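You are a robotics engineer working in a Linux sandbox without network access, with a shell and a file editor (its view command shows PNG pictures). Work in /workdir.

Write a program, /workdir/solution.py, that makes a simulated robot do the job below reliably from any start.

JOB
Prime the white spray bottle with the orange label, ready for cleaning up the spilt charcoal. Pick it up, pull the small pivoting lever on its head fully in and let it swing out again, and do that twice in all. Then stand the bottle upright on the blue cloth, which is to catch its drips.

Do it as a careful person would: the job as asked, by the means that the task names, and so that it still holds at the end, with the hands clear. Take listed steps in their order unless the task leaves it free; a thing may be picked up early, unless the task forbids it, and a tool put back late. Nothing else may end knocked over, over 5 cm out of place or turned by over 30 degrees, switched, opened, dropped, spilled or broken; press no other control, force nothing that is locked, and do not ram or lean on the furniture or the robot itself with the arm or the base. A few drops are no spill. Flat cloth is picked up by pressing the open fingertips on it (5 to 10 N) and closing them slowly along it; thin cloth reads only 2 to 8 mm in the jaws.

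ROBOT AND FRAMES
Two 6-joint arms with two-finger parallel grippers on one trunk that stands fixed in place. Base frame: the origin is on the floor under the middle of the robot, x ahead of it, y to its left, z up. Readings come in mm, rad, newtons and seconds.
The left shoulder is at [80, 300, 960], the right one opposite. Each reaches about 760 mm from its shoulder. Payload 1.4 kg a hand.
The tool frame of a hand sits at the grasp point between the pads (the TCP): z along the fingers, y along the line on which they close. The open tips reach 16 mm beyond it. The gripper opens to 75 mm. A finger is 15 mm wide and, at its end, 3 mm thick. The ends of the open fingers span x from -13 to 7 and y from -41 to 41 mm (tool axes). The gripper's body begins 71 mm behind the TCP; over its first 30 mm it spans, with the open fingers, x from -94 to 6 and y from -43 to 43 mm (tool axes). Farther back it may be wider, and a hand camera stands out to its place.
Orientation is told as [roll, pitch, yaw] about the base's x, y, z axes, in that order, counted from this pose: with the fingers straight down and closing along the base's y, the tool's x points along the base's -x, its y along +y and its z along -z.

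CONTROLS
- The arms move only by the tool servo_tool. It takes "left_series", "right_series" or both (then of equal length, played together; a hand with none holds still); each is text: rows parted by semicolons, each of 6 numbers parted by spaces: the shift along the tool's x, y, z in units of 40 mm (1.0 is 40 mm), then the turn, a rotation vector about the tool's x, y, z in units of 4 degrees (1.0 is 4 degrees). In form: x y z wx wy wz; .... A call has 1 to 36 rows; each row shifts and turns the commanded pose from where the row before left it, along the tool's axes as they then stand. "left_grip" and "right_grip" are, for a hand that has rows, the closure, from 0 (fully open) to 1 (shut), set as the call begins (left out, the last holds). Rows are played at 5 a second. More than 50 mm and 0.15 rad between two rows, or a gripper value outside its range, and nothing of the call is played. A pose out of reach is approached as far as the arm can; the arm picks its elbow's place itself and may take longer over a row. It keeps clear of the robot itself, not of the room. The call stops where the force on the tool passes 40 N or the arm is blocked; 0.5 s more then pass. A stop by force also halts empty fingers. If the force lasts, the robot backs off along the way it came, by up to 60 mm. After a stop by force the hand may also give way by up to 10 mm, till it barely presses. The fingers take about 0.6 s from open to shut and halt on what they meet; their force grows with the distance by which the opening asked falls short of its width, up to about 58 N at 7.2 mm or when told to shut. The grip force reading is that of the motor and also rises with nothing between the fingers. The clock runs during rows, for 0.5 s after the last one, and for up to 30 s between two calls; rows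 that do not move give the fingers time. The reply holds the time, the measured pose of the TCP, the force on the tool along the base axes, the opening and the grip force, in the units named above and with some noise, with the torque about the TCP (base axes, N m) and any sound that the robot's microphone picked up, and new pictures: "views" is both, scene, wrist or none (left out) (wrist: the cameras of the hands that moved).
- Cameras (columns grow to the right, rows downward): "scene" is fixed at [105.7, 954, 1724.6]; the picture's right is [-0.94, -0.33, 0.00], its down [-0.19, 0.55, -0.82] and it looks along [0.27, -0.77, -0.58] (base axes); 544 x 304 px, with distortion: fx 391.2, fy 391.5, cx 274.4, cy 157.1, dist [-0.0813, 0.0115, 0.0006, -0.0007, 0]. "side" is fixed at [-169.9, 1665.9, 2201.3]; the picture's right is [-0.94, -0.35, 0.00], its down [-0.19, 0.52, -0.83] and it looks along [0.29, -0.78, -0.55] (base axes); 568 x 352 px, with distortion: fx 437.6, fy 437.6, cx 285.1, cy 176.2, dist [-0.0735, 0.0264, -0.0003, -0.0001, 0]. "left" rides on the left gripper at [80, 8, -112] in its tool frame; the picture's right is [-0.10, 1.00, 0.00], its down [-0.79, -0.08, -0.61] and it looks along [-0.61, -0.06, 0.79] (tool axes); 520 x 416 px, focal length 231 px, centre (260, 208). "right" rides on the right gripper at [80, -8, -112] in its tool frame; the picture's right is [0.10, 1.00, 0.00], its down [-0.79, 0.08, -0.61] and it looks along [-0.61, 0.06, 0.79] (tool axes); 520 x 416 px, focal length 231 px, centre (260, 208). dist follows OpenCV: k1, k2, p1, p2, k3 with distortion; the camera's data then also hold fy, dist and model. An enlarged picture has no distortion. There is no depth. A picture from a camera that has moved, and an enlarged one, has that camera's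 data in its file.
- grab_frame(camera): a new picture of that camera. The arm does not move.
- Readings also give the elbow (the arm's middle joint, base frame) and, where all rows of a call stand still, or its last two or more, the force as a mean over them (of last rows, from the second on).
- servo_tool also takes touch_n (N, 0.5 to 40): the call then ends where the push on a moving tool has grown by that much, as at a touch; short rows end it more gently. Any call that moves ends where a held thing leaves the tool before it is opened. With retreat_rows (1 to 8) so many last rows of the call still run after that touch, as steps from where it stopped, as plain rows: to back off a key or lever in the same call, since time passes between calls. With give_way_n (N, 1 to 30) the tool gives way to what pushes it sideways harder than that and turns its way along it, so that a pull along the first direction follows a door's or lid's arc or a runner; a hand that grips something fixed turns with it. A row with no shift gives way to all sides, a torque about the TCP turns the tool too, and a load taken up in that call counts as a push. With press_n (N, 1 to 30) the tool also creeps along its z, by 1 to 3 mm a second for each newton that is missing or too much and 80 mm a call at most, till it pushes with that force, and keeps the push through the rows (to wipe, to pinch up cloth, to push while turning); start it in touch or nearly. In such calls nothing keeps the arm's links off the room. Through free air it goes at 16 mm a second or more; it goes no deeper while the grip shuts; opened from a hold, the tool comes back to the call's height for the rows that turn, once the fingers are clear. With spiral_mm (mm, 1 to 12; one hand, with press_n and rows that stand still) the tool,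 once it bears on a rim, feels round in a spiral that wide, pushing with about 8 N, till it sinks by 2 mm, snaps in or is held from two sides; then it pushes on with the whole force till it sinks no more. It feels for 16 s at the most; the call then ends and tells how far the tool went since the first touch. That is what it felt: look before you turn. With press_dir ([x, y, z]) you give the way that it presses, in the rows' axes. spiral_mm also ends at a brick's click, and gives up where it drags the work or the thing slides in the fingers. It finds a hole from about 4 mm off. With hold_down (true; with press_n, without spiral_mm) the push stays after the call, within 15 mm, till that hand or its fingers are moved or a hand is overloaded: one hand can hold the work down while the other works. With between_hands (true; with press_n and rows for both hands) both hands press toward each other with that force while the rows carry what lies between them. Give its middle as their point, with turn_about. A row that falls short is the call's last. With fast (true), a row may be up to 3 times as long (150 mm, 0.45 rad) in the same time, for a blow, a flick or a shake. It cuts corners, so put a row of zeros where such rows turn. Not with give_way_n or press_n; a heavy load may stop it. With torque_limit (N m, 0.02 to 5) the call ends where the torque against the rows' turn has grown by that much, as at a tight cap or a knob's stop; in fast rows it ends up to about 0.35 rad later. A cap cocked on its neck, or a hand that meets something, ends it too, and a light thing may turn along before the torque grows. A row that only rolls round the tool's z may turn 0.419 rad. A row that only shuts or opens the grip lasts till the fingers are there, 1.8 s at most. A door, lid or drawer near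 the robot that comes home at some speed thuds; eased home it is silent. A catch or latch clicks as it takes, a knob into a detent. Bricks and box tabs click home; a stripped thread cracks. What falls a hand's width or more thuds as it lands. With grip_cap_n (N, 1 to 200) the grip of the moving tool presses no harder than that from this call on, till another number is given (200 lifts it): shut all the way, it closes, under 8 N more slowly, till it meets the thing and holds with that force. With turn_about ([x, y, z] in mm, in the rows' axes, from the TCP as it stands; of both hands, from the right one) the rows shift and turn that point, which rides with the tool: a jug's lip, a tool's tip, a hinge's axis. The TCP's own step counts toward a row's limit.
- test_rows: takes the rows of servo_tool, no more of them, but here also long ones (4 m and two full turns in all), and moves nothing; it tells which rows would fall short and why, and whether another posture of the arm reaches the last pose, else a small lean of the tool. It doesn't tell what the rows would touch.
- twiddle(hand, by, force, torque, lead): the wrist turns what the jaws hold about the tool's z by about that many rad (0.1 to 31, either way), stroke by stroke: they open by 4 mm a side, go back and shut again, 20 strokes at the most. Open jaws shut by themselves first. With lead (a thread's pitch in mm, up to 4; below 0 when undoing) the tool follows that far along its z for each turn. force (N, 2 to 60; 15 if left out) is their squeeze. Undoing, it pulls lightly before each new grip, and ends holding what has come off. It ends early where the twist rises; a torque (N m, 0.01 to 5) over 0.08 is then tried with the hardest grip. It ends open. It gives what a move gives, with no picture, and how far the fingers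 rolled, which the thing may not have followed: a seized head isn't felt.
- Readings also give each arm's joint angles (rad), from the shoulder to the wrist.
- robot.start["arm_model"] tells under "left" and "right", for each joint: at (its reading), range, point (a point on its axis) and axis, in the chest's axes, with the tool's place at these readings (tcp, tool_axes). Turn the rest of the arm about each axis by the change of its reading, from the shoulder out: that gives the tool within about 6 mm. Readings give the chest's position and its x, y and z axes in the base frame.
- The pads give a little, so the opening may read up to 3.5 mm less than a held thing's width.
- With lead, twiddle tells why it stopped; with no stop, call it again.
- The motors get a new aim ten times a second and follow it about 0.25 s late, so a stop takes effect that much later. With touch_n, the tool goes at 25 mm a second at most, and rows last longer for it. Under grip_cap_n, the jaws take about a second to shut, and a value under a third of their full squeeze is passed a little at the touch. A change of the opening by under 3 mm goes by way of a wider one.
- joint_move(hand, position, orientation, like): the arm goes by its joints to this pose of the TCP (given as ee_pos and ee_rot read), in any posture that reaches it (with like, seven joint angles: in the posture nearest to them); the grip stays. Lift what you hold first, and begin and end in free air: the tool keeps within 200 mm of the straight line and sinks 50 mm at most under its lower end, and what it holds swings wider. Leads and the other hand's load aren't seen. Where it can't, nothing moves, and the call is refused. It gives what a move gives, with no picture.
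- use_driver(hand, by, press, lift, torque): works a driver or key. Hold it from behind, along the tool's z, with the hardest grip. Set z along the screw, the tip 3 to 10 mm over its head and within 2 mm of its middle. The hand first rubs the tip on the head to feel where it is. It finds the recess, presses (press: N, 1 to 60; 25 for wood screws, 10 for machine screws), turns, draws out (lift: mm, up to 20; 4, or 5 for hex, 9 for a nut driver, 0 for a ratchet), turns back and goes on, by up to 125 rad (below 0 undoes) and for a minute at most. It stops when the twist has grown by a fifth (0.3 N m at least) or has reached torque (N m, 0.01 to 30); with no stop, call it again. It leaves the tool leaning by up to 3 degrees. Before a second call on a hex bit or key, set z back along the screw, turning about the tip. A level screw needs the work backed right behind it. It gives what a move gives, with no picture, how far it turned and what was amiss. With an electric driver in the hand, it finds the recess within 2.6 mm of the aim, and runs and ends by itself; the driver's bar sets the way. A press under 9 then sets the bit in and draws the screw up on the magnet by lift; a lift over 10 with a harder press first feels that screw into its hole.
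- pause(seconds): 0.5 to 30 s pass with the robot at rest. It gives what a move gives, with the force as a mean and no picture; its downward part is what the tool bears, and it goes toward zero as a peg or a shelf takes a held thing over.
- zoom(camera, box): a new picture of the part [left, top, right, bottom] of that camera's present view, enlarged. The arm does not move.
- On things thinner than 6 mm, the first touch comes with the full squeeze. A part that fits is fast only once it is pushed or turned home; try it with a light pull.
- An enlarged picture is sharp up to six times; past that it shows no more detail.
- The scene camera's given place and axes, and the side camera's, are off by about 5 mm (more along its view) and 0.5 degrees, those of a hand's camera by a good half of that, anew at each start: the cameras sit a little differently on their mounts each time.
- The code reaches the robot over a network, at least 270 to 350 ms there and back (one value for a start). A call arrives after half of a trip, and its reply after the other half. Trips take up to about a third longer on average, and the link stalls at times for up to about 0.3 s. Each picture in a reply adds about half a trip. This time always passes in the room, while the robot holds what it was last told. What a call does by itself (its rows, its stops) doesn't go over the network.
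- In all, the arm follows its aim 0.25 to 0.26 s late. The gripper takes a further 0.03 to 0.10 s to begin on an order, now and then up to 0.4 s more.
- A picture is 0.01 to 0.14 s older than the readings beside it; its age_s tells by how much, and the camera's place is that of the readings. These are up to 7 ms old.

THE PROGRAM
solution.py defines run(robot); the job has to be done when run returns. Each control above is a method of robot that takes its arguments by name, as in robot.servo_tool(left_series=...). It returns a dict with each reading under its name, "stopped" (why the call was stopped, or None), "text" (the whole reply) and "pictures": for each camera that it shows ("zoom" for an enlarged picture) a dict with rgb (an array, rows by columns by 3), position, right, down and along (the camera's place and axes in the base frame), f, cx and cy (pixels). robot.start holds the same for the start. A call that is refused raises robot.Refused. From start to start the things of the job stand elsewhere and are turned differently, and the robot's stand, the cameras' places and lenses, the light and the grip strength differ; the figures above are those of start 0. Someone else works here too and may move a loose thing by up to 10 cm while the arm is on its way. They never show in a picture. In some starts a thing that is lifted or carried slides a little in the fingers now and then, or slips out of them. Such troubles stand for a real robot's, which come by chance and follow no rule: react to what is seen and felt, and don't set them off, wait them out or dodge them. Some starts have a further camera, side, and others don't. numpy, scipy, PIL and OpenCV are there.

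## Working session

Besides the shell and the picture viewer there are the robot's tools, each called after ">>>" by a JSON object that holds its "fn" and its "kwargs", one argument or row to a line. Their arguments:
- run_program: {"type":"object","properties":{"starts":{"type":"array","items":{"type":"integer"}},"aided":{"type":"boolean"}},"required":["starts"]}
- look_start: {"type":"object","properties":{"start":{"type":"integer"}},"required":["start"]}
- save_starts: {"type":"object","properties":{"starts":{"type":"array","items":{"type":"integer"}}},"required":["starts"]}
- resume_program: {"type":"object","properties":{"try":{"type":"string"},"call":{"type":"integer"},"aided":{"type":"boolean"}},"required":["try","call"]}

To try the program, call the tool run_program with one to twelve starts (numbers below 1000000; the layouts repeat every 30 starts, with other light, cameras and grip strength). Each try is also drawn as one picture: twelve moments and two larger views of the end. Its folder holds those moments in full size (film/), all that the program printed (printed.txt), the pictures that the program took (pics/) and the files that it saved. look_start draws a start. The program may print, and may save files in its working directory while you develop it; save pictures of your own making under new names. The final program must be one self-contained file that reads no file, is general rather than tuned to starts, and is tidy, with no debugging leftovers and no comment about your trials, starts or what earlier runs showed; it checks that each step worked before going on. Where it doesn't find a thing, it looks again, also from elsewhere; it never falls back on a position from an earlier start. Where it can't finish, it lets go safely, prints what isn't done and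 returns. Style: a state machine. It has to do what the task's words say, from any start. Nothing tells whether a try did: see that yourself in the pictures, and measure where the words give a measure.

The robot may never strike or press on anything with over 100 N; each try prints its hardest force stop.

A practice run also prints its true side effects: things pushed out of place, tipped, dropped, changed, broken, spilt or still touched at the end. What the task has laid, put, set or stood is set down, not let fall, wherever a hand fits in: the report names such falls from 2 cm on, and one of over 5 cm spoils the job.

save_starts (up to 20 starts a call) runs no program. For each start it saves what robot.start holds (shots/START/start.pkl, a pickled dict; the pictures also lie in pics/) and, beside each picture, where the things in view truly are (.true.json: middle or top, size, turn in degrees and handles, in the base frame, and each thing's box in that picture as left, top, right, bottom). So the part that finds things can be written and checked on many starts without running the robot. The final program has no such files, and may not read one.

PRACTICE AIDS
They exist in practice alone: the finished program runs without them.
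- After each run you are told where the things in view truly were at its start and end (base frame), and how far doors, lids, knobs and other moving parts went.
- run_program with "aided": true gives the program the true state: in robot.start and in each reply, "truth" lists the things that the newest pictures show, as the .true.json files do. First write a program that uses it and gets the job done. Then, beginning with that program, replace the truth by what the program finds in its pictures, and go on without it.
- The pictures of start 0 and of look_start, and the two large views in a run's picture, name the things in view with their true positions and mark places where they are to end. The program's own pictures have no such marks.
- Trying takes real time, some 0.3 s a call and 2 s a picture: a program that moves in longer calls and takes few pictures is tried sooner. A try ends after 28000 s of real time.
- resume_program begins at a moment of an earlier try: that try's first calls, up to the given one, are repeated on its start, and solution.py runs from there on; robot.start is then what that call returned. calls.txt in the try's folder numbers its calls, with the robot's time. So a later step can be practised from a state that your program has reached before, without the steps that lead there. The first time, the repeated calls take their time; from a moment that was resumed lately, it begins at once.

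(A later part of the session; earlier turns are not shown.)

```bash
cd /workdir && python3 dev/summ2.py 032; cat runs/032_start201/log.txt | cut -c1-170
```

```text
032_start201 re su pi li pu de su
     sup [0.77 0.8 ] turn 5 lead 10.6 F 8 trig ['20.0@77', '20.0@78'] grips 23.8(5 -1 253) 50.4(17 3 204) 50.1(17 3 204)
offsets ['-1.6 1.8 -3.0', '-2.9 -1.5 -2.1']
READY bottle None cloth None
  #0 search 1 0.94 [699 -136 913 yaw 30 tilt -0.1 0.4]
  #0 search 1 0.96 [711 -140 907 yaw 28 tilt -0.3 0.9]
  #1 3s l 2 rows  [287 333 1032 yaw 90 dip 89.7 roll 0.3] open 75.3 75.1 F 6 -2 3 0.1  
    TRUE [707.0, -132.0, 1045.0] -151.0 -0.0
  #2 6s l 12 rows  [318 310 1152 yaw 0 dip 10.0 roll 0.3] open 75.3 75.1 F 1 -1 1 0.2  
  #3 7s r 2 rows  [217 -492 1034 yaw -109 dip 89.3 roll -0.7] open 75.3 75.1 F -4 4 -4 0.0  
  #4 11s r 14 rows  [318 -313 1150 yaw -0 dip 10.3 roll -0.3] open 75.3 75.1 F 1 0 1 0.1  
SURVEY bottle [711 -140 907 yaw 28 tilt -0.3 0.9] cloth None
  #6 search 1 0.95 [699 -137 913 yaw 30 tilt -0.1 0.6]
  #6 search 1 0.97 [711 -140 907 yaw 28 tilt -0.2 0.9]
  #7 search 1 0.96 [711 -130 912 yaw 28 tilt -0.3 0.6]
  afar True [711 -130 912 yaw 28 tilt -0.3 0.6] room -190
PICK bottle [711 -130 912 yaw 28 tilt -0.3 0.6] cloth 520 131
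  #8 17s r 9 rows  [554 -211 1151 yaw 28 dip -3.7 roll -0.9] open 75.3 75.1 F -2 -0 -1 0.2  
  #9 sight 0.94 moved -4 -2 18 / 5.4
     tcp in bottle [-171 -8 234 yaw 3 dip 0.5 roll -1.7] bottle [718 -120 931 yaw 25 tilt -3.4 -2.7]
  #10 19s r 4 rows  [600 -177 1168 yaw 26 dip -8.8 roll 0.6] open 75.3 75.1 F -6 -1 -2 0.1  
  #11 sight 0.93 moved -6 -1 -2 / 1.1
     tcp in bottle [-108 3 250 yaw -0 dip -4.1 roll -0.7] bottle [713 -119 929 yaw 26 tilt -3.7 -3.2]
  #12 21s r 4 rows  [643 -158 1174 yaw 26 dip -9.2 roll 1.2] open 75.3 75.1 F 1 -0 0 0.1  
  #13 sight 0.92 moved 1 2 -1 / 0.3
     tcp in bottle [-61 -0 253 yaw -0 dip -4.2 roll -0.2] bottle [715 -116 928 yaw 26 tilt -3.9 -3.4]
  #14 23s r 3 rows  [671 -144 1172 yaw 26 dip -9.5 roll 1.3] open 75.3 75.1 F -7 -2 -2 0.1  
  #15 sight 0.87 moved -0 1 -1 / 1.1
     tcp in bottle [-31 -1 249 yaw -1 dip -4.9 roll -0.1] bottle [713 -115 926 yaw 27 tilt -3.4 -3.3]
  #16 25s r 3 rows  [703 -128 1177 yaw 27 dip -8.6 roll 1.5] open 75.3 75.1 F -8 -2 -2 0.1  
  #17 sight 0.85 moved -1 0 -2 / 1.4
     tcp in bottle [5 -1 253 yaw -1 dip -4.8 roll 0.1] bottle [710 -116 925 yaw 28 tilt -2.7 -2.9]
  #18 28s r 4 rows 1.0 [703 -127 1176 yaw 27 dip -8.2 roll 1.5] open 75.3 23.8 F -8 -2 -0 57.6  
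LIFT bottle [710 -116 925 yaw 28 tilt -2.7 -2.9] cloth 520 131
  #19 36s r 34 rows  [550 31 1253 yaw 80 dip -8.3 roll 0.7] open 75.3 23.8 F -1 0 -8 57.7  
    TRUE [553.0, 26.0, 1121.0] -98.0 -0.0
     err -5 1 5 0.8 lead 57 10.6 model 11.3 margin 0.35
  #20 sight 0.82 moved -1 -1 -2 / 1.2
     tcp in bottle [6 -0 253 yaw -1 dip -4.8 roll -0.4] bottle [547 41 1001 yaw 81 tilt 0.5 -3.7]
PUMP bottle [547 41 1001 yaw 81 tilt 0.5 -3.7] cloth 520 131
  #21 40s l 12 rows  [368 72 1215 yaw -11 dip -22.8 roll 3.3] open 75.3 23.8 F 0 0 2 0.0  
  #22 sight 0.88 moved -1 2 -8 / 2.0
     tcp in bottle [13 184 221 yaw -91 dip -22.8 roll 1.5] bottle [548 36 993 yaw 81 tilt -0.3 -1.8]
  #23 42s l 5 rows  [428 66 1198 yaw -10 dip -22.8 roll 1.8] open 75.3 23.8 F -4 2 -1 0.2  
  #24 sight 0.92 moved 3 -1 3 / 1.3
     tcp in bottle [19 126 202 yaw -91 dip -22.6 roll 0.5] bottle [551 33 996 yaw 82 tilt -0.4 -1.2]
  #25 44s l 4 rows  [485 55 1200 yaw -9 dip -23.4 roll 1.4] open 75.3 23.8 F -4 4 -2 0.1  
  #26 sight 0.89 moved -1 -1 -2 / 1.3
     tcp in bottle [20 67 205 yaw -91 dip -23.3 roll -0.3] bottle [550 33 994 yaw 83 tilt -0.4 -1.6]
  #27 46s l 2 rows  [512 48 1201 yaw -8 dip -23.4 roll 1.6] open 75.3 23.8 F -5 3 -1 0.0  
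  #28 sight 0.86 moved -0 -1 -0 / 0.4
     tcp in bottle [17 39 207 yaw -90 dip -22.9 roll 0.0] bottle [551 32 994 yaw 83 tilt -0.7 -1.5]
  #29 48s l 3 rows  [548 44 1197 yaw -7 dip -23.5 roll 1.4] open 75.3 23.8 F -5 4 -0 0.0  
  #30 sight 0.80 moved -1 -1 -1 / 0.4
     tcp in bottle [17 3 204 yaw -89 dip -22.9 roll -0.4] bottle [551 32 993 yaw 83 tilt -0.9 -1.7]
  #31 51s l 4 rows 1.0 [547 38 1197 yaw -8 dip -23.3 roll 0.2] open 50.4 23.8 F -4 1 0 57.9  
    TRUE [553.0, 30.0, 1122.0] -98.0 20.0
  #32 53s l 4 rows 0.0 [549 44 1197 yaw -8 dip -23.4 roll 0.6] open 75.1 23.8 F -2 2 1 0.1  
    TRUE [554.0, 28.0, 1122.0] -99.0 -0.0
  #33 sight 0.81 moved -1 -1 0 / 1.1
  #34 55s l 4 rows 1.0 [548 39 1197 yaw -9 dip -23.4 roll 0.9] open 50.1 23.8 F -4 1 0 57.9  
    TRUE [554.0, 32.0, 1123.0] -99.0 20.0
  #35 57s l 4 rows 0.0 [549 44 1197 yaw -8 dip -23.4 roll 0.8] open 74.9 23.8 F -3 2 -1 0.1  
    TRUE [554.0, 30.0, 1123.0] -99.0 -0.0
  #36 sight 0.77 moved -1 -1 1 / 1.5
  #37 60s l 9 rows  [430 60 1200 yaw -8 dip -24.0 roll 0.6] open 74.9 23.8 F 4 -2 2 0.1  
  #38 64s l 13 rows  [318 310 1155 yaw 1 dip 8.9 roll 0.2] open 74.9 23.8 F 1 -1 2 0.1  
DELIVER bottle [551 32 993 yaw 83 tilt -0.9 -1.7] cloth 520 131
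  #39 sight 0.86 moved -0 1 0 / 1.2
     tcp in bottle [6 -0 252 yaw -0 dip -3.8 roll -0.5] bottle [549 48 1003 yaw 80 tilt -0.0 -4.8]
  #42 71s r 25 rows  [514 133 1187 yaw 81 dip -9.5 roll 0.0] open 74.9 23.8 F 6 4 4 57.9  
    TRUE [521.0, 132.0, 1049.0] -98.0 -0.0
     err -6 2 14 2.1 lead 15 2.1 model 0.0 margin 0.62
  #43 73s r 4 rows  [514 134 1187 yaw 81 dip -9.3 roll -0.2] open 74.9 23.8 F -3 -3 -2 58.0  
     err -1 1 0 0.4 lead 1 0.4 model 0.0 margin 0.61
  #44 75s r 4 rows 0.0 [513 134 1187 yaw 81 dip -9.4 roll -0.2] open 74.9 74.9 F -1 -1 -1 0.0  
  #45 78s r 9 rows  [493 20 1188 yaw 82 dip -9.5 roll -0.5] open 74.9 74.9 F 7 2 1 0.1  
  #46 81s r 14 rows  [322 -312 1156 yaw 1 dip 8.9 roll 0.2] open 74.9 74.9 F 1 -1 0 0.0  
SURVEY bottle [515 153 935 yaw 81 tilt -0.5 -5.5] cloth 520 131
  #48 search 1 0.80 [513 140 909 yaw 83 tilt -0.5 -0.4]
  #48 search 1 0.87 [525 129 912 yaw 80 tilt -0.4 -0.6]
  #49 search 1 0.95 [525 142 920 yaw 82 tilt -0.3 -1.4]
  afar True [525 142 920 yaw 82 tilt -0.3 -1.4] room 65
```

View /workdir/runs/032_start201/film.png

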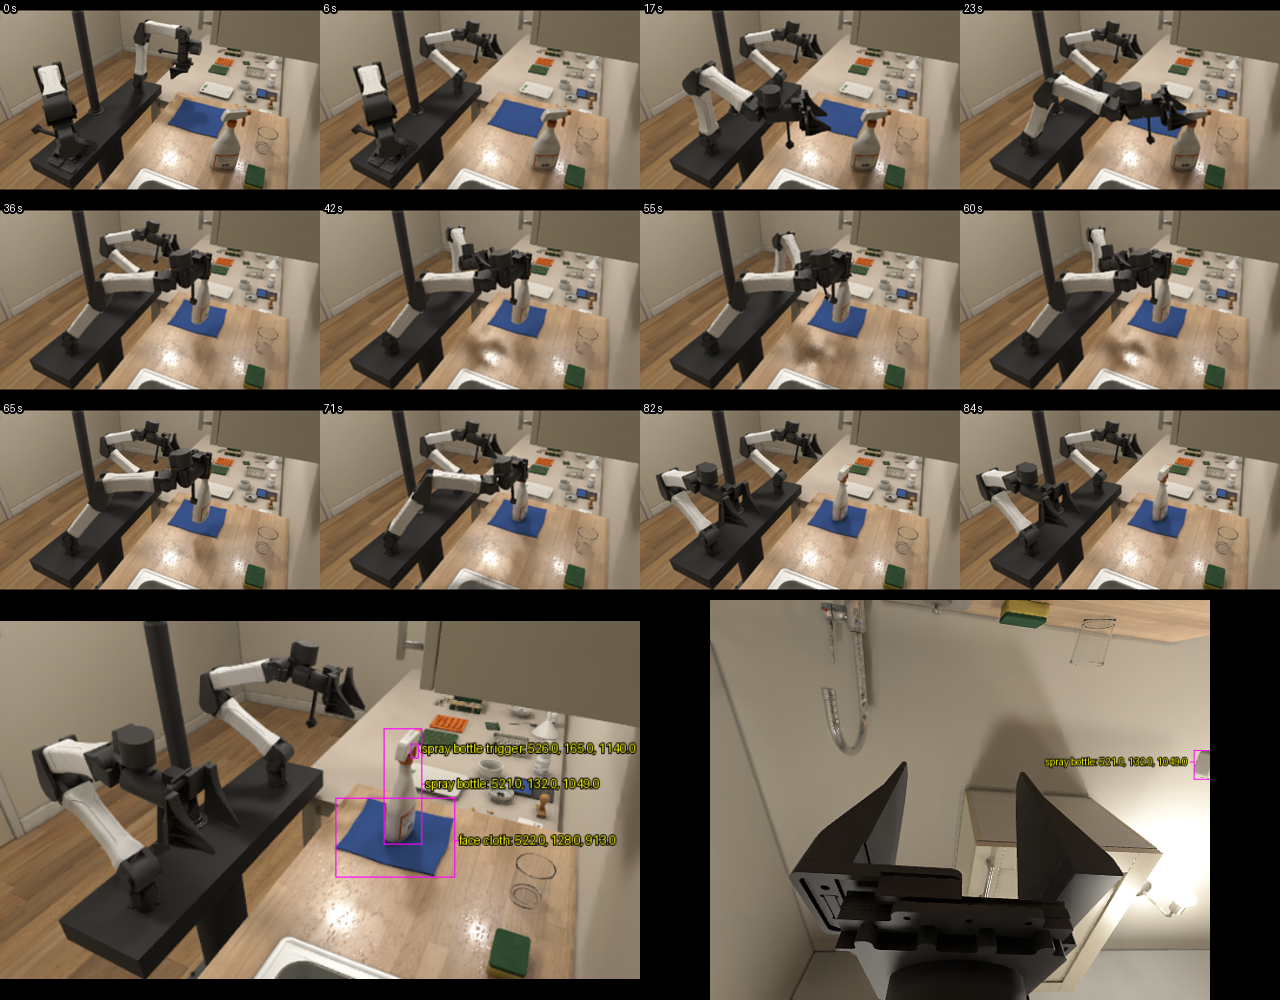

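>>> {"fn": "run_program", "kwargs": {
  "starts": [183,186,192,193,202,203,207,182,184,231,223,200],
  "aided": true
}}

```text
start 183: the program ran to its end; ended at 96 s after 63 calls; force stops 0; side effects: none; picture: runs/033_start183/film.png
truly, at the start (base frame, mm): spray bottle middle [648.0, -121.0, 1045.0], turned -106.0 degrees; spray bottle trigger middle [658.0, -85.0, 1135.0], turned to -0.0 degrees (shut 0.0, open 20.0); face cloth middle [522.0, 78.0, 913.0], its own corners [[391.0, 199.0, 913.0], [399.0, -44.0, 914.0], [645.0, -37.0, 913.0], [637.0, 205.0, 914.0]], 100% lying open; pill box's Monday lid middle [372.0, 446.0, 784.0], turned to -0.0 degrees (shut 0.0, open 125.0); pill box's Tuesday lid middle [398.0, 445.0, 784.0], turned to -0.0 degrees (shut 0.0, open 125.0); pill box's Wednesday lid middle [424.0, 443.0, 784.0], turned to -0.0 degrees (shut 0.0, open 125.0); pill box's Thursday lid middle [450.0, 441.0, 784.0], turned to -0.0 degrees (shut 0.0, open 125.0); pill box's Friday lid middle [476.0, 439.0, 784.0], turned to -0.0 degrees (shut 0.0, open 125.0); pill box middle [450.0, 442.0, 771.0], turned -4.0 degrees; pill box's Saturday lid middle [502.0, 437.0, 784.0], turned to -0.0 degrees (shut 0.0, open 125.0); pill box's Sunday lid middle [528.0, 436.0, 784.0], turned to -0.0 degrees (shut 0.0, open 125.0); kitchen scale tare button middle [400.0, 581.0, 779.0], slid to -0.0 (shut 0.0, open 2.0)
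truly, at the end (base frame, mm): spray bottle middle [509.0, 75.0, 1048.0], turned -109.0 degrees; spray bottle trigger middle [519.0, 110.0, 1139.0], turned to -0.0 degrees (shut 0.0, open 20.0); face cloth middle [522.0, 78.0, 913.0], its own corners [[391.0, 199.0, 913.0], [399.0, -44.0, 914.0], [645.0, -38.0, 913.0], [637.0, 205.0, 914.0]], 100% lying open; pill box's Monday lid middle [372.0, 446.0, 784.0], turned to -0.0 degrees (shut 0.0, open 125.0); pill box's Tuesday lid middle [398.0, 445.0, 784.0], turned to -0.0 degrees (shut 0.0, open 125.0); pill box's Wednesday lid middle [424.0, 443.0, 784.0], turned to -0.0 degrees (shut 0.0, open 125.0); pill box's Thursday lid middle [450.0, 441.0, 784.0], turned to -0.0 degrees (shut 0.0, open 125.0); pill box's Friday lid middle [476.0, 439.0, 784.0], turned to -0.0 degrees (shut 0.0, open 125.0); pill box middle [450.0, 442.0, 771.0], turned -4.0 degrees; pill box's Saturday lid middle [502.0, 437.0, 784.0], turned to -0.0 degrees (shut 0.0, open 125.0); pill box's Sunday lid middle [528.0, 436.0, 784.0], turned to -0.0 degrees (shut 0.0, open 125.0)
truly, parts that move: spray bottle trigger turns from 0 (shut) to 20 (open) degrees: -0 at the start, -0 to 20 on the way, -0 at the end; pill box's Monday lid turns from 0 (shut) to 125 (open) degrees: -0 at the start, -0 to -0 on the way, -0 at the end; pill box's Tuesday lid turns from 0 (shut) to 125 (open) degrees: -0 at the start, -0 to -0 on the way, -0 at the end; pill box's Wednesday lid turns from 0 (shut) to 125 (open) degrees: -0 at the start, -0 to -0 on the way, -0 at the end; pill box's Thursday lid turns from 0 (shut) to 125 (open) degrees: -0 at the start, -0 to -0 on the way, -0 at the end; pill box's Friday lid turns from 0 (shut) to 125 (open)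 degrees: -0 at the start, -0 to -0 on the way, -0 at the end; pill box's Saturday lid turns from 0 (shut) to 125 (open) degrees: -0 at the start, -0 to -0 on the way, -0 at the end; pill box's Sunday lid turns from 0 (shut) to 125 (open) degrees: -0 at the start, -0 to -0 on the way, -0 at the end
Done: the bottle is primed and stands on the cloth.

start 186: the program ran to its end; ended at 91 s after 52 calls; force stops 0; side effects: none; picture: runs/033_start186/film.png
truly, at the start (base frame, mm): spray bottle middle [411.0, -227.0, 1045.0], turned 156.0 degrees; spray bottle trigger middle [445.0, -242.0, 1135.0], turned to -0.0 degrees (shut 0.0, open 20.0); face cloth middle [522.0, 128.0, 913.0], its own corners [[391.0, 249.0, 913.0], [399.0, 6.0, 914.0], [645.0, 13.0, 913.0], [637.0, 255.0, 914.0]], 100% lying open; pill box's Monday lid middle [372.0, 496.0, 784.0], turned to -0.0 degrees (shut 0.0, open 125.0); pill box's Tuesday lid middle [398.0, 495.0, 784.0], turned to -0.0 degrees (shut 0.0, open 125.0); pill box's Wednesday lid middle [424.0, 493.0, 784.0], turned to -0.0 degrees (shut 0.0, open 125.0); pill box's Thursday lid middle [450.0, 491.0, 784.0], turned to -0.0 degrees (shut 0.0, open 125.0); pill box's Friday lid middle [476.0, 489.0, 784.0], turned to -0.0 degrees (shut 0.0, open 125.0); pill box middle [450.0, 492.0, 771.0], turned -4.0 degrees; pill box's Saturday lid middle [502.0, 487.0, 784.0], turned to -0.0 degrees (shut 0.0, open 125.0); pill box's Sunday lid middle [528.0, 486.0, 784.0], turned to -0.0 degrees (shut 0.0, open 125.0); kitchen scale tare button middle [400.0, 631.0, 779.0], slid to -0.0 (shut 0.0, open 2.0); top sink unit drawer middle [576.0, 52.0, 779.0], slid to 0.0 (shut 0.0, open 475.0)
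truly, at the end (base frame, mm): spray bottle middle [529.0, 104.0, 1048.0], turned 122.0 degrees; spray bottle trigger middle [548.0, 73.0, 1139.0], turned to -0.0 degrees (shut 0.0, open 20.0); face cloth middle [523.0, 128.0, 913.0], its own corners [[393.0, 248.0, 913.0], [400.0, 6.0, 914.0], [646.0, 12.0, 913.0], [637.0, 254.0, 914.0]], 100% lying open; pill box's Monday lid middle [372.0, 496.0, 784.0], turned to -0.0 degrees (shut 0.0, open 125.0); pill box's Tuesday lid middle [398.0, 495.0, 784.0], turned to -0.0 degrees (shut 0.0, open 125.0); pill box's Wednesday lid middle [424.0, 493.0, 784.0], turned to -0.0 degrees (shut 0.0, open 125.0); pill box's Thursday lid middle [450.0, 491.0, 784.0], turned to -0.0 degrees (shut 0.0, open 125.0); pill box's Friday lid middle [476.0, 489.0, 784.0], turned to -0.0 degrees (shut 0.0, open 125.0); pill box middle [450.0, 492.0, 771.0], turned -4.0 degrees; pill box's Saturday lid middle [502.0, 487.0, 784.0], turned to -0.0 degrees (shut 0.0, open 125.0)
truly, parts that move: spray bottle trigger turns from 0 (shut) to 20 (open) degrees: -0 at the start, -0 to 20 on the way, -0 at the end; pill box's Monday lid turns from 0 (shut) to 125 (open) degrees: -0 at the start, -0 to -0 on the way, -0 at the end; pill box's Tuesday lid turns from 0 (shut) to 125 (open) degrees: -0 at the start, -0 to -0 on the way, -0 at the end; pill box's Wednesday lid turns from 0 (shut) to 125 (open) degrees: -0 at the start, -0 to -0 on the way, -0 at the end; pill box's Thursday lid turns from 0 (shut) to 125 (open) degrees: -0 at the start, -0 to -0 on the way, -0 at the end; pill box's Friday lid turns from 0 (shut) to 125 (open) degrees: -0 at the start, -0 to -0 on the way, -0 at the end; pill box's Saturday lid turns from 0 (shut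) to 125 (open) degrees: -0 at the start, -0 to -0 on the way, -0 at the end; pill box's Sunday lid turns from 0 (shut) to 125 (open) degrees: -0 at the start, -0 to -0 on the way, -0 at the end
Done: the bottle is primed and stands on the cloth.

start 192: the program ran to its end; ended at 94 s after 55 calls; force stops 0; side effects: none; picture: runs/033_start192/film.png
truly, at the start (base frame, mm): spray bottle middle [531.0, -176.0, 1045.0], turned 142.0 degrees; spray bottle trigger middle [560.0, -198.0, 1135.0], turned to -0.0 degrees (shut 0.0, open 20.0); face cloth middle [572.0, 178.0, 913.0], its own corners [[441.0, 299.0, 913.0], [449.0, 56.0, 914.0], [695.0, 63.0, 913.0], [687.0, 305.0, 914.0]], 100% lying open; pill box's Monday lid middle [422.0, 546.0, 784.0], turned to -0.0 degrees (shut 0.0, open 125.0); pill box's Tuesday lid middle [448.0, 545.0, 784.0], turned to -0.0 degrees (shut 0.0, open 125.0); pill box's Wednesday lid middle [474.0, 543.0, 784.0], turned to -0.0 degrees (shut 0.0, open 125.0); pill box's Thursday lid middle [500.0, 541.0, 784.0], turned to -0.0 degrees (shut 0.0, open 125.0); pill box middle [500.0, 542.0, 771.0], turned -4.0 degrees; pill box's Friday lid middle [526.0, 539.0, 784.0], turned to -0.0 degrees (shut 0.0, open 125.0); pill box's Saturday lid middle [552.0, 537.0, 784.0], turned to -0.0 degrees (shut 0.0, open 125.0); pill box's Sunday lid middle [578.0, 536.0, 784.0], turned to -0.0 degrees (shut 0.0, open 125.0); top sink unit drawer middle [626.0, 102.0, 779.0], slid to 0.0 (shut 0.0, open 475.0)
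truly, at the end (base frame, mm): spray bottle middle [554.0, 184.0, 1048.0], turned 118.0 degrees; spray bottle trigger middle [567.0, 150.0, 1139.0], turned to -0.0 degrees (shut 0.0, open 20.0); face cloth middle [572.0, 178.0, 913.0], its own corners [[441.0, 299.0, 913.0], [449.0, 56.0, 914.0], [695.0, 62.0, 913.0], [687.0, 305.0, 914.0]], 100% lying open
truly, parts that move: spray bottle trigger turns from 0 (shut) to 20 (open) degrees: -0 at the start, -0 to 20 on the way, -0 at the end; pill box's Monday lid turns from 0 (shut) to 125 (open) degrees: -0 at the start, -0 to -0 on the way, -0 at the end; pill box's Tuesday lid turns from 0 (shut) to 125 (open) degrees: -0 at the start, -0 to -0 on the way, -0 at the end; pill box's Wednesday lid turns from 0 (shut) to 125 (open) degrees: -0 at the start, -0 to -0 on the way, -0 at the end; pill box's Thursday lid turns from 0 (shut) to 125 (open) degrees: -0 at the start, -0 to -0 on the way, -0 at the end; pill box's Friday lid turns from 0 (shut) to 125 (open) degrees: -0 at the start, -0 to -0 on the way, -0 at the end; pill box's Saturday lid turns from 0 (shut) to 125 (open) degrees: -0 at the start, -0 to -0 on the way, -0 at the end; pill box's Sunday lid turns from 0 (shut) to 125 (open) degrees: -0 at the start, -0 to -0 on the way, -0 at the end
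Done: the bottle is primed and stands on the cloth.

start 193: the program ran to its end; ended at 91 s after 57 calls; force stops 0; side effects: none; picture: runs/033_start193/film.png
truly, at the start (base frame, mm): spray bottle middle [471.0, -215.0, 1045.0], turned -49.0 degrees; spray bottle trigger middle [447.0, -188.0, 1135.0], turned to -0.0 degrees (shut 0.0, open 20.0); face cloth middle [572.0, 78.0, 913.0], its own corners [[441.0, 199.0, 913.0], [449.0, -44.0, 914.0], [695.0, -37.0, 913.0], [687.0, 205.0, 914.0]], 100% lying open; pill box's Monday lid middle [422.0, 446.0, 784.0], turned to -0.0 degrees (shut 0.0, open 125.0); pill box's Tuesday lid middle [448.0, 445.0, 784.0], turned to -0.0 degrees (shut 0.0, open 125.0); pill box's Wednesday lid middle [474.0, 443.0, 784.0], turned to -0.0 degrees (shut 0.0, open 125.0); pill box's Thursday lid middle [500.0, 441.0, 784.0], turned to -0.0 degrees (shut 0.0, open 125.0); pill box middle [500.0, 442.0, 771.0], turned -4.0 degrees; pill box's Friday lid middle [526.0, 439.0, 784.0], turned to -0.0 degrees (shut 0.0, open 125.0); pill box's Saturday lid middle [552.0, 437.0, 784.0], turned to -0.0 degrees (shut 0.0, open 125.0); pill box's Sunday lid middle [578.0, 436.0, 784.0], turned to -0.0 degrees (shut 0.0, open 125.0); kitchen scale tare button middle [450.0, 581.0, 779.0], slid to -0.0 (shut 0.0, open 2.0); kitchen scale middle [540.0, 630.0, 769.0], turned -94.0 degrees
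truly, at the end (base frame, mm): spray bottle middle [572.0, 58.0, 1048.0], turned 59.0 degrees; spray bottle trigger middle [556.0, 24.0, 1138.0], turned to -0.0 degrees (shut 0.0, open 20.0); face cloth middle [572.0, 79.0, 913.0], its own corners [[441.0, 199.0, 913.0], [449.0, -43.0, 914.0], [695.0, -37.0, 913.0], [687.0, 205.0, 914.0]], 100% lying open; pill box's Monday lid middle [422.0, 446.0, 784.0], turned to -0.0 degrees (shut 0.0, open 125.0); pill box's Tuesday lid middle [448.0, 445.0, 784.0], turned to -0.0 degrees (shut 0.0, open 125.0); pill box's Wednesday lid middle [474.0, 443.0, 784.0], turned to -0.0 degrees (shut 0.0, open 125.0); pill box's Thursday lid middle [500.0, 441.0, 784.0], turned to -0.0 degrees (shut 0.0, open 125.0); pill box's Friday lid middle [526.0, 439.0, 784.0], turned to -0.0 degrees (shut 0.0, open 125.0); pill box middle [500.0, 442.0, 771.0], turned -4.0 degrees; pill box's Saturday lid middle [552.0, 437.0, 784.0], turned to -0.0 degrees (shut 0.0, open 125.0)
truly, parts that move: spray bottle trigger turns from 0 (shut) to 20 (open) degrees: -0 at the start, -0 to 20 on the way, -0 at the end; pill box's Monday lid turns from 0 (shut) to 125 (open) degrees: -0 at the start, -0 to -0 on the way, -0 at the end; pill box's Tuesday lid turns from 0 (shut) to 125 (open) degrees: -0 at the start, -0 to -0 on the way, -0 at the end; pill box's Wednesday lid turns from 0 (shut) to 125 (open) degrees: -0 at the start, -0 to -0 on the way, -0 at the end; pill box's Thursday lid turns from 0 (shut) to 125 (open) degrees: -0 at the start, -0 to -0 on the way, -0 at the end; pill box's Friday lid turns from 0 (shut) to 125 (open) degrees: -0 at the start, -0 to -0 on the way, -0 at the end; pill box's Saturday lid turns from 0 (shut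) to 125 (open) degrees: -0 at the start, -0 to -0 on the way, -0 at the end; pill box's Sunday lid turns from 0 (shut) to 125 (open) degrees: -0 at the start, -0 to -0 on the way, -0 at the end
Done: the bottle is primed and stands on the cloth.

start 202: the program ran to its end; ended at 93 s after 55 calls; force stops 0; side effects: none; picture: runs/033_start202/film.png
truly, at the start (base frame, mm): spray bottle middle [458.0, -144.0, 1045.0], turned -95.0 degrees; spray bottle trigger middle [461.0, -107.0, 1135.0], turned to -0.0 degrees (shut 0.0, open 20.0); face cloth middle [572.0, 178.0, 913.0], its own corners [[441.0, 299.0, 913.0], [449.0, 56.0, 914.0], [695.0, 63.0, 913.0], [687.0, 305.0, 914.0]], 100% lying open; pill box's Monday lid middle [422.0, 546.0, 784.0], turned to -0.0 degrees (shut 0.0, open 125.0); pill box's Tuesday lid middle [448.0, 545.0, 784.0], turned to -0.0 degrees (shut 0.0, open 125.0); pill box's Wednesday lid middle [474.0, 543.0, 784.0], turned to -0.0 degrees (shut 0.0, open 125.0); pill box's Thursday lid middle [500.0, 541.0, 784.0], turned to -0.0 degrees (shut 0.0, open 125.0); pill box middle [500.0, 542.0, 771.0], turned -4.0 degrees; pill box's Friday lid middle [526.0, 539.0, 784.0], turned to -0.0 degrees (shut 0.0, open 125.0); pill box's Saturday lid middle [552.0, 537.0, 784.0], turned to -0.0 degrees (shut 0.0, open 125.0); pill box's Sunday lid middle [578.0, 536.0, 784.0], turned to -0.0 degrees (shut 0.0, open 125.0); top sink unit drawer middle [626.0, 102.0, 779.0], slid to 0.0 (shut 0.0, open 475.0)
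truly, at the end (base frame, mm): spray bottle middle [560.0, 158.0, 1048.0], turned -59.0 degrees; spray bottle trigger middle [542.0, 190.0, 1139.0], turned to -0.0 degrees (shut 0.0, open 20.0); face cloth middle [572.0, 178.0, 913.0], its own corners [[441.0, 299.0, 913.0], [449.0, 56.0, 914.0], [695.0, 62.0, 913.0], [687.0, 305.0, 914.0]], 100% lying open
truly, parts that move: spray bottle trigger turns from 0 (shut) to 20 (open) degrees: -0 at the start, -0 to 20 on the way, -0 at the end; pill box's Monday lid turns from 0 (shut) to 125 (open) degrees: -0 at the start, -0 to -0 on the way, -0 at the end; pill box's Tuesday lid turns from 0 (shut) to 125 (open) degrees: -0 at the start, -0 to -0 on the way, -0 at the end; pill box's Wednesday lid turns from 0 (shut) to 125 (open) degrees: -0 at the start, -0 to -0 on the way, -0 at the end; pill box's Thursday lid turns from 0 (shut) to 125 (open) degrees: -0 at the start, -0 to -0 on the way, -0 at the end; pill box's Friday lid turns from 0 (shut) to 125 (open) degrees: -0 at the start, -0 to -0 on the way, -0 at the end; pill box's Saturday lid turns from 0 (shut) to 125 (open) degrees: -0 at the start, -0 to -0 on the way, -0 at the end; pill box's Sunday lid turns from 0 (shut) to 125 (open) degrees: -0 at the start, -0 to -0 on the way, -0 at the end
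Done: the bottle is primed and stands on the cloth.

start 203: the program ran to its end; ended at 86 s after 49 calls; force stops 0; side effects: none; picture: runs/033_start203/film.png
truly, at the start (base frame, mm): spray bottle middle [454.0, -175.0, 1045.0], turned 88.0 degrees; spray bottle trigger middle [453.0, -212.0, 1135.0], turned to -0.0 degrees (shut 0.0, open 20.0); face cloth middle [572.0, 128.0, 913.0], its own corners [[441.0, 249.0, 913.0], [449.0, 6.0, 914.0], [695.0, 13.0, 913.0], [687.0, 255.0, 914.0]], 100% lying open; pill box's Monday lid middle [422.0, 496.0, 784.0], turned to -0.0 degrees (shut 0.0, open 125.0); pill box's Tuesday lid middle [448.0, 495.0, 784.0], turned to -0.0 degrees (shut 0.0, open 125.0); pill box's Wednesday lid middle [474.0, 493.0, 784.0], turned to -0.0 degrees (shut 0.0, open 125.0); pill box's Thursday lid middle [500.0, 491.0, 784.0], turned to -0.0 degrees (shut 0.0, open 125.0); pill box middle [500.0, 492.0, 771.0], turned -4.0 degrees; pill box's Friday lid middle [526.0, 489.0, 784.0], turned to -0.0 degrees (shut 0.0, open 125.0); pill box's Saturday lid middle [552.0, 487.0, 784.0], turned to -0.0 degrees (shut 0.0, open 125.0); pill box's Sunday lid middle [578.0, 486.0, 784.0], turned to -0.0 degrees (shut 0.0, open 125.0); top sink unit drawer middle [626.0, 52.0, 779.0], slid to 0.0 (shut 0.0, open 475.0)
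truly, at the end (base frame, mm): spray bottle middle [572.0, 122.0, 1048.0], turned 110.0 degrees; spray bottle trigger middle [585.0, 88.0, 1139.0], turned to -0.0 degrees (shut 0.0, open 20.0); face cloth middle [572.0, 128.0, 913.0], its own corners [[441.0, 249.0, 913.0], [449.0, 6.0, 914.0], [695.0, 13.0, 913.0], [687.0, 255.0, 914.0]], 100% lying open; pill box's Monday lid middle [422.0, 496.0, 784.0], turned to -0.0 degrees (shut 0.0, open 125.0); pill box's Tuesday lid middle [448.0, 495.0, 784.0], turned to -0.0 degrees (shut 0.0, open 125.0); pill box's Wednesday lid middle [474.0, 493.0, 784.0], turned to -0.0 degrees (shut 0.0, open 125.0)
truly, parts that move: spray bottle trigger turns from 0 (shut) to 20 (open) degrees: -0 at the start, -0 to 20 on the way, -0 at the end; pill box's Monday lid turns from 0 (shut) to 125 (open) degrees: -0 at the start, -0 to -0 on the way, -0 at the end; pill box's Tuesday lid turns from 0 (shut) to 125 (open) degrees: -0 at the start, -0 to -0 on the way, -0 at the end; pill box's Wednesday lid turns from 0 (shut) to 125 (open) degrees: -0 at the start, -0 to -0 on the way, -0 at the end; pill box's Thursday lid turns from 0 (shut) to 125 (open) degrees: -0 at the start, -0 to -0 on the way, -0 at the end; pill box's Friday lid turns from 0 (shut) to 125 (open) degrees: -0 at the start, -0 to -0 on the way, -0 at the end; pill box's Saturday lid turns from 0 (shut) to 125 (open) degrees: -0 at the start, -0 to -0 on the way, -0 at the end; pill box's Sunday lid turns from 0 (shut) to 125 (open) degrees: -0 at the start, -0 to -0 on the way, -0 at the end
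Done: the bottle is primed and stands on the cloth.

start 207: the program ran to its end; ended at 90 s after 53 calls; force stops 0; side effects: none; picture: runs/033_start207/film.png
truly, at the start (base frame, mm): spray bottle middle [509.0, -214.0, 1045.0], turned 85.0 degrees; spray bottle trigger middle [506.0, -251.0, 1135.0], turned to -0.0 degrees (shut 0.0, open 20.0); face cloth middle [572.0, 78.0, 913.0], its own corners [[441.0, 199.0, 913.0], [449.0, -44.0, 914.0], [695.0, -37.0, 913.0], [687.0, 205.0, 914.0]], 100% lying open; pill box's Monday lid middle [422.0, 446.0, 784.0], turned to -0.0 degrees (shut 0.0, open 125.0); pill box's Tuesday lid middle [448.0, 445.0, 784.0], turned to -0.0 degrees (shut 0.0, open 125.0); pill box's Wednesday lid middle [474.0, 443.0, 784.0], turned to -0.0 degrees (shut 0.0, open 125.0); pill box's Thursday lid middle [500.0, 441.0, 784.0], turned to -0.0 degrees (shut 0.0, open 125.0); pill box middle [500.0, 442.0, 771.0], turned -4.0 degrees; pill box's Friday lid middle [526.0, 439.0, 784.0], turned to -0.0 degrees (shut 0.0, open 125.0); pill box's Saturday lid middle [552.0, 437.0, 784.0], turned to -0.0 degrees (shut 0.0, open 125.0); pill box's Sunday lid middle [578.0, 436.0, 784.0], turned to -0.0 degrees (shut 0.0, open 125.0); kitchen scale tare button middle [450.0, 581.0, 779.0], slid to -0.0 (shut 0.0, open 2.0); kitchen scale middle [540.0, 630.0, 769.0], turned -94.0 degrees; top sink unit drawer middle [626.0, 2.0, 779.0], slid to 0.0 (shut 0.0, open 475.0)
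truly, at the end (base frame, mm): spray bottle middle [569.0, 79.0, 1048.0], turned 52.0 degrees; spray bottle trigger middle [547.0, 50.0, 1139.0], turned to -0.0 degrees (shut 0.0, open 20.0); face cloth middle [572.0, 78.0, 913.0], its own corners [[441.0, 199.0, 913.0], [449.0, -44.0, 914.0], [695.0, -37.0, 913.0], [687.0, 205.0, 914.0]], 100% lying open; pill box's Monday lid middle [422.0, 446.0, 784.0], turned to -0.0 degrees (shut 0.0, open 125.0); pill box's Tuesday lid middle [448.0, 445.0, 784.0], turned to -0.0 degrees (shut 0.0, open 125.0); pill box's Wednesday lid middle [474.0, 443.0, 784.0], turned to -0.0 degrees (shut 0.0, open 125.0); pill box's Thursday lid middle [500.0, 441.0, 784.0], turned to -0.0 degrees (shut 0.0, open 125.0); pill box's Friday lid middle [526.0, 439.0, 784.0], turned to -0.0 degrees (shut 0.0, open 125.0); pill box middle [500.0, 442.0, 771.0], turned -4.0 degrees; pill box's Saturday lid middle [552.0, 437.0, 784.0], turned to -0.0 degrees (shut 0.0, open 125.0)
truly, parts that move: spray bottle trigger turns from 0 (shut) to 20 (open) degrees: -0 at the start, -0 to 20 on the way, -0 at the end; pill box's Monday lid turns from 0 (shut) to 125 (open) degrees: -0 at the start, -0 to -0 on the way, -0 at the end; pill box's Tuesday lid turns from 0 (shut) to 125 (open) degrees: -0 at the start, -0 to -0 on the way, -0 at the end; pill box's Wednesday lid turns from 0 (shut) to 125 (open) degrees: -0 at the start, -0 to -0 on the way, -0 at the end; pill box's Thursday lid turns from 0 (shut) to 125 (open) degrees: -0 at the start, -0 to -0 on the way, -0 at the end; pill box's Friday lid turns from 0 (shut) to 125 (open) degrees: -0 at the start, -0 to -0 on the way, -0 at the end; pill box's Saturday lid turns from 0 (shut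) to 125 (open) degrees: -0 at the start, -0 to -0 on the way, -0 at the end; pill box's Sunday lid turns from 0 (shut) to 125 (open) degrees: -0 at the start, -0 to -0 on the way, -0 at the end
Done: the bottle is primed and stands on the cloth.

start 182: the program ran to its end; ended at 127 s after 73 calls; force stops 0; side effects: none; picture: runs/033_start182/film.png
truly, at the start (base frame, mm): spray bottle middle [550.0, -242.0, 1045.0], turned -167.0 degrees; spray bottle trigger middle [586.0, -234.0, 1135.0], turned to -0.0 degrees (shut 0.0, open 20.0); face cloth middle [672.0, 128.0, 913.0], its own corners [[541.0, 249.0, 913.0], [549.0, 6.0, 914.0], [795.0, 13.0, 913.0], [787.0, 255.0, 914.0]], 100% lying open; pill box's Monday lid middle [522.0, 496.0, 784.0], turned to -0.0 degrees (shut 0.0, open 125.0); pill box's Tuesday lid middle [548.0, 495.0, 784.0], turned to -0.0 degrees (shut 0.0, open 125.0); pill box's Wednesday lid middle [574.0, 493.0, 784.0], turned to -0.0 degrees (shut 0.0, open 125.0); pill box's Thursday lid middle [600.0, 491.0, 784.0], turned to -0.0 degrees (shut 0.0, open 125.0); pill box middle [600.0, 492.0, 771.0], turned -4.0 degrees; pill box's Friday lid middle [626.0, 489.0, 784.0], turned to -0.0 degrees (shut 0.0, open 125.0); pill box's Saturday lid middle [652.0, 487.0, 784.0], turned to -0.0 degrees (shut 0.0, open 125.0); pill box's Sunday lid middle [678.0, 486.0, 784.0], turned to -0.0 degrees (shut 0.0, open 125.0); kitchen scale tare button middle [550.0, 631.0, 779.0], slid to -0.0 (shut 0.0, open 2.0); top sink unit drawer middle [726.0, 52.0, 779.0], slid to 0.0 (shut 0.0, open 475.0)
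truly, at the end (base frame, mm): spray bottle middle [673.0, 119.0, 1048.0], turned -178.0 degrees; spray bottle trigger middle [710.0, 120.0, 1139.0], turned to -0.0 degrees (shut 0.0, open 20.0); face cloth middle [672.0, 128.0, 913.0], its own corners [[541.0, 249.0, 913.0], [549.0, 6.0, 914.0], [795.0, 12.0, 913.0], [787.0, 255.0, 914.0]], 100% lying open
truly, parts that move: spray bottle trigger turns from 0 (shut) to 20 (open) degrees: -0 at the start, -0 to 20 on the way, -0 at the end; pill box's Monday lid turns from 0 (shut) to 125 (open) degrees: -0 at the start, -0 to -0 on the way, -0 at the end; pill box's Tuesday lid turns from 0 (shut) to 125 (open) degrees: -0 at the start, -0 to -0 on the way, -0 at the end; pill box's Wednesday lid turns from 0 (shut) to 125 (open) degrees: -0 at the start, -0 to -0 on the way, -0 at the end; pill box's Thursday lid turns from 0 (shut) to 125 (open) degrees: -0 at the start, -0 to -0 on the way, -0 at the end; pill box's Friday lid turns from 0 (shut) to 125 (open) degrees: -0 at the start, -0 to -0 on the way, -0 at the end; pill box's Saturday lid turns from 0 (shut) to 125 (open) degrees: -0 at the start, -0 to -0 on the way, -0 at the end; pill box's Sunday lid turns from 0 (shut) to 125 (open) degrees: -0 at the start, -0 to -0 on the way, -0 at the end
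Done: the bottle is primed and stands on the cloth.

start 184: the program ran to its end; ended at 131 s after 73 calls; force stops 0; side effects: none; picture: runs/033_start184/film.png
truly, at the start (base frame, mm): spray bottle middle [644.0, -200.0, 1045.0], turned 175.0 degrees; spray bottle trigger middle [681.0, -203.0, 1135.0], turned to -0.0 degrees (shut 0.0, open 20.0); face cloth middle [622.0, 178.0, 913.0], its own corners [[491.0, 299.0, 913.0], [499.0, 56.0, 914.0], [745.0, 63.0, 913.0], [737.0, 305.0, 914.0]], 100% lying open; pill box's Monday lid middle [472.0, 546.0, 784.0], turned to -0.0 degrees (shut 0.0, open 125.0); pill box's Tuesday lid middle [498.0, 545.0, 784.0], turned to -0.0 degrees (shut 0.0, open 125.0); pill box's Wednesday lid middle [524.0, 543.0, 784.0], turned to -0.0 degrees (shut 0.0, open 125.0); pill box's Thursday lid middle [550.0, 541.0, 784.0], turned to -0.0 degrees (shut 0.0, open 125.0); pill box middle [550.0, 542.0, 771.0], turned -4.0 degrees; pill box's Friday lid middle [576.0, 539.0, 784.0], turned to -0.0 degrees (shut 0.0, open 125.0); pill box's Saturday lid middle [602.0, 537.0, 784.0], turned to -0.0 degrees (shut 0.0, open 125.0); pill box's Sunday lid middle [628.0, 536.0, 784.0], turned to -0.0 degrees (shut 0.0, open 125.0); top sink unit drawer middle [676.0, 102.0, 779.0], slid to 0.0 (shut 0.0, open 475.0); kitchen scale tare button middle [500.0, 681.0, 779.0], slid to -0.0 (shut 0.0, open 2.0)
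truly, at the end (base frame, mm): spray bottle middle [622.0, 176.0, 1048.0], turned -170.0 degrees; spray bottle trigger middle [657.0, 183.0, 1139.0], turned to -0.0 degrees (shut 0.0, open 20.0); face cloth middle [622.0, 178.0, 913.0], its own corners [[491.0, 299.0, 913.0], [499.0, 56.0, 914.0], [745.0, 63.0, 913.0], [737.0, 305.0, 914.0]], 100% lying open
truly, parts that move: spray bottle trigger turns from 0 (shut) to 20 (open) degrees: -0 at the start, -0 to 20 on the way, -0 at the end; pill box's Monday lid turns from 0 (shut) to 125 (open) degrees: -0 at the start, -0 to -0 on the way, -0 at the end; pill box's Tuesday lid turns from 0 (shut) to 125 (open) degrees: -0 at the start, -0 to -0 on the way, -0 at the end; pill box's Wednesday lid turns from 0 (shut) to 125 (open) degrees: -0 at the start, -0 to -0 on the way, -0 at the end; pill box's Thursday lid turns from 0 (shut) to 125 (open) degrees: -0 at the start, -0 to -0 on the way, -0 at the end; pill box's Friday lid turns from 0 (shut) to 125 (open) degrees: -0 at the start, -0 to -0 on the way, -0 at the end; pill box's Saturday lid turns from 0 (shut) to 125 (open) degrees: -0 at the start, -0 to -0 on the way, -0 at the end; pill box's Sunday lid turns from 0 (shut) to 125 (open) degrees: -0 at the start, -0 to -0 on the way, -0 at the end
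Done: the bottle is primed and stands on the cloth.

start 231: the program ran to its end; ended at 84 s after 49 calls; force stops 0; side effects: none; picture: runs/033_start231/film.png
truly, at the start (base frame, mm): spray bottle middle [707.0, -132.0, 1045.0], turned -151.0 degrees; spray bottle trigger middle [739.0, -114.0, 1135.0], turned to -0.0 degrees (shut 0.0, open 20.0); face cloth middle [522.0, 128.0, 913.0], its own corners [[391.0, 249.0, 913.0], [399.0, 6.0, 914.0], [645.0, 13.0, 913.0], [637.0, 255.0, 914.0]], 100% lying open; pill box's Monday lid middle [372.0, 496.0, 784.0], turned to -0.0 degrees (shut 0.0, open 125.0); pill box's Tuesday lid middle [398.0, 495.0, 784.0], turned to -0.0 degrees (shut 0.0, open 125.0); pill box's Wednesday lid middle [424.0, 493.0, 784.0], turned to -0.0 degrees (shut 0.0, open 125.0); pill box's Thursday lid middle [450.0, 491.0, 784.0], turned to -0.0 degrees (shut 0.0, open 125.0); pill box's Friday lid middle [476.0, 489.0, 784.0], turned to -0.0 degrees (shut 0.0, open 125.0); pill box middle [450.0, 492.0, 771.0], turned -4.0 degrees; pill box's Saturday lid middle [502.0, 487.0, 784.0], turned to -0.0 degrees (shut 0.0, open 125.0); pill box's Sunday lid middle [528.0, 486.0, 784.0], turned to -0.0 degrees (shut 0.0, open 125.0); kitchen scale tare button middle [400.0, 631.0, 779.0], slid to -0.0 (shut 0.0, open 2.0); top sink unit drawer middle [576.0, 52.0, 779.0], slid to 0.0 (shut 0.0, open 475.0)
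truly, at the end (base frame, mm): spray bottle middle [530.0, 130.0, 1049.0], turned -108.0 degrees; spray bottle trigger middle [541.0, 162.0, 1141.0], turned to -0.0 degrees (shut 0.0, open 20.0); face cloth middle [522.0, 129.0, 913.0], its own corners [[391.0, 249.0, 913.0], [399.0, 6.0, 914.0], [645.0, 13.0, 913.0], [637.0, 255.0, 914.0]], 100% lying open
truly, parts that move: spray bottle trigger turns from 0 (shut) to 20 (open) degrees: -0 at the start, -0 to 20 on the way, -0 at the end; pill box's Monday lid turns from 0 (shut) to 125 (open) degrees: -0 at the start, -0 to -0 on the way, -0 at the end; pill box's Tuesday lid turns from 0 (shut) to 125 (open) degrees: -0 at the start, -0 to -0 on the way, -0 at the end; pill box's Wednesday lid turns from 0 (shut) to 125 (open) degrees: -0 at the start, -0 to -0 on the way, -0 at the end; pill box's Thursday lid turns from 0 (shut) to 125 (open) degrees: -0 at the start, -0 to -0 on the way, -0 at the end; pill box's Friday lid turns from 0 (shut) to 125 (open) degrees: -0 at the start, -0 to -0 on the way, -0 at the end; pill box's Saturday lid turns from 0 (shut) to 125 (open) degrees: -0 at the start, -0 to -0 on the way, -0 at the end; pill box's Sunday lid turns from 0 (shut) to 125 (open) degrees: -0 at the start, -0 to -0 on the way, -0 at the end
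Done: the bottle is primed and stands on the cloth.

start 223: the program ran to its end; ended at 89 s after 53 calls; force stops 0; side effects: none; picture: runs/033_start223/film.png
truly, at the start (base frame, mm): spray bottle middle [471.0, -215.0, 1045.0], turned -49.0 degrees; spray bottle trigger middle [447.0, -188.0, 1135.0], turned to -0.0 degrees (shut 0.0, open 20.0); face cloth middle [572.0, 78.0, 913.0], its own corners [[441.0, 199.0, 913.0], [449.0, -44.0, 914.0], [695.0, -37.0, 913.0], [687.0, 205.0, 914.0]], 100% lying open; pill box's Monday lid middle [422.0, 446.0, 784.0], turned to -0.0 degrees (shut 0.0, open 125.0); pill box's Tuesday lid middle [448.0, 445.0, 784.0], turned to -0.0 degrees (shut 0.0, open 125.0); pill box's Thursday lid middle [500.0, 441.0, 784.0], turned to -0.0 degrees (shut 0.0, open 125.0); pill box middle [500.0, 442.0, 771.0], turned -4.0 degrees; pill box's Friday lid middle [526.0, 439.0, 784.0], turned to -0.0 degrees (shut 0.0, open 125.0); pill box's Saturday lid middle [552.0, 437.0, 784.0], turned to -0.0 degrees (shut 0.0, open 125.0); pill box's Sunday lid middle [578.0, 436.0, 784.0], turned to -0.0 degrees (shut 0.0, open 125.0); kitchen scale tare button middle [450.0, 581.0, 779.0], slid to -0.0 (shut 0.0, open 2.0); kitchen scale middle [540.0, 630.0, 769.0], turned -94.0 degrees
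truly, at the end (base frame, mm): spray bottle middle [576.0, 78.0, 1048.0], turned 48.0 degrees; spray bottle trigger middle [555.0, 49.0, 1139.0], turned to -0.0 degrees (shut 0.0, open 20.0); face cloth middle [572.0, 79.0, 913.0], its own corners [[441.0, 199.0, 913.0], [450.0, -43.0, 914.0], [695.0, -37.0, 913.0], [687.0, 205.0, 914.0]], 100% lying open; pill box's Monday lid middle [422.0, 446.0, 784.0], turned to -0.0 degrees (shut 0.0, open 125.0); pill box's Tuesday lid middle [448.0, 445.0, 784.0], turned to -0.0 degrees (shut 0.0, open 125.0); pill box's Wednesday lid middle [474.0, 443.0, 784.0], turned to -0.0 degrees (shut 0.0, open 125.0); pill box's Thursday lid middle [500.0, 441.0, 784.0], turned to -0.0 degrees (shut 0.0, open 125.0); pill box's Friday lid middle [526.0, 439.0, 784.0], turned to -0.0 degrees (shut 0.0, open 125.0); pill box middle [500.0, 442.0, 771.0], turned -4.0 degrees
truly, parts that move: spray bottle trigger turns from 0 (shut) to 20 (open) degrees: -0 at the start, -0 to 20 on the way, -0 at the end; pill box's Monday lid turns from 0 (shut) to 125 (open) degrees: -0 at the start, -0 to -0 on the way, -0 at the end; pill box's Tuesday lid turns from 0 (shut) to 125 (open) degrees: -0 at the start, -0 to -0 on the way, -0 at the end; pill box's Thursday lid turns from 0 (shut) to 125 (open) degrees: -0 at the start, -0 to -0 on the way, -0 at the end; pill box's Friday lid turns from 0 (shut) to 125 (open) degrees: -0 at the start, -0 to -0 on the way, -0 at the end; pill box's Saturday lid turns from 0 (shut) to 125 (open) degrees: -0 at the start, -0 to -0 on the way, -0 at the end; pill box's Sunday lid turns from 0 (shut) to 125 (open) degrees: -0 at the start, -0 to -0 on the way, -0 at the end; kitchen scale tare button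 slides from 0 (shut) to 2 (open) mm: -0 at the start, -0 to -0 on the way, -0 at the end
Done: the bottle is primed and stands on the cloth.

start 200: the program ran to its end; ended at 133 s after 73 calls; force stops 0; side effects: none; picture: runs/033_start200/film.png
truly, at the start (base frame, mm): spray bottle middle [502.0, -191.0, 1045.0], turned -1.0 degrees; spray bottle trigger middle [466.0, -190.0, 1135.0], turned to -0.0 degrees (shut 0.0, open 20.0); face cloth middle [622.0, 178.0, 913.0], its own corners [[491.0, 299.0, 913.0], [499.0, 56.0, 914.0], [745.0, 63.0, 913.0], [737.0, 305.0, 914.0]], 100% lying open; pill box's Monday lid middle [472.0, 546.0, 784.0], turned to -0.0 degrees (shut 0.0, open 125.0); pill box's Tuesday lid middle [498.0, 545.0, 784.0], turned to -0.0 degrees (shut 0.0, open 125.0); pill box's Wednesday lid middle [524.0, 543.0, 784.0], turned to -0.0 degrees (shut 0.0, open 125.0); pill box's Thursday lid middle [550.0, 541.0, 784.0], turned to -0.0 degrees (shut 0.0, open 125.0); pill box middle [550.0, 542.0, 771.0], turned -4.0 degrees; top sink unit drawer middle [676.0, 102.0, 779.0], slid to 0.0 (shut 0.0, open 475.0)
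truly, at the end (base frame, mm): spray bottle middle [624.0, 165.0, 1048.0], turned 17.0 degrees; spray bottle trigger middle [588.0, 156.0, 1139.0], turned to -0.0 degrees (shut 0.0, open 20.0); face cloth middle [622.0, 178.0, 913.0], its own corners [[491.0, 299.0, 913.0], [499.0, 56.0, 914.0], [745.0, 62.0, 913.0], [737.0, 305.0, 914.0]], 100% lying open
truly, parts that move: spray bottle trigger turns from 0 (shut) to 20 (open) degrees: -0 at the start, -0 to 20 on the way, -0 at the end; pill box's Monday lid turns from 0 (shut) to 125 (open) degrees: -0 at the start, -0 to -0 on the way, -0 at the end; pill box's Tuesday lid turns from 0 (shut) to 125 (open) degrees: -0 at the start, -0 to -0 on the way, -0 at the end; pill box's Wednesday lid turns from 0 (shut) to 125 (open) degrees: -0 at the start, -0 to -0 on the way, -0 at the end; pill box's Thursday lid turns from 0 (shut) to 125 (open) degrees: -0 at the start, -0 to -0 on the way, -0 at the end; top sink unit drawer slides from 0 (shut) to 475 (open) mm: 0 at the start, 0 to 0 on the way, 0 at the end
Done: the bottle is primed and stands on the cloth.
```

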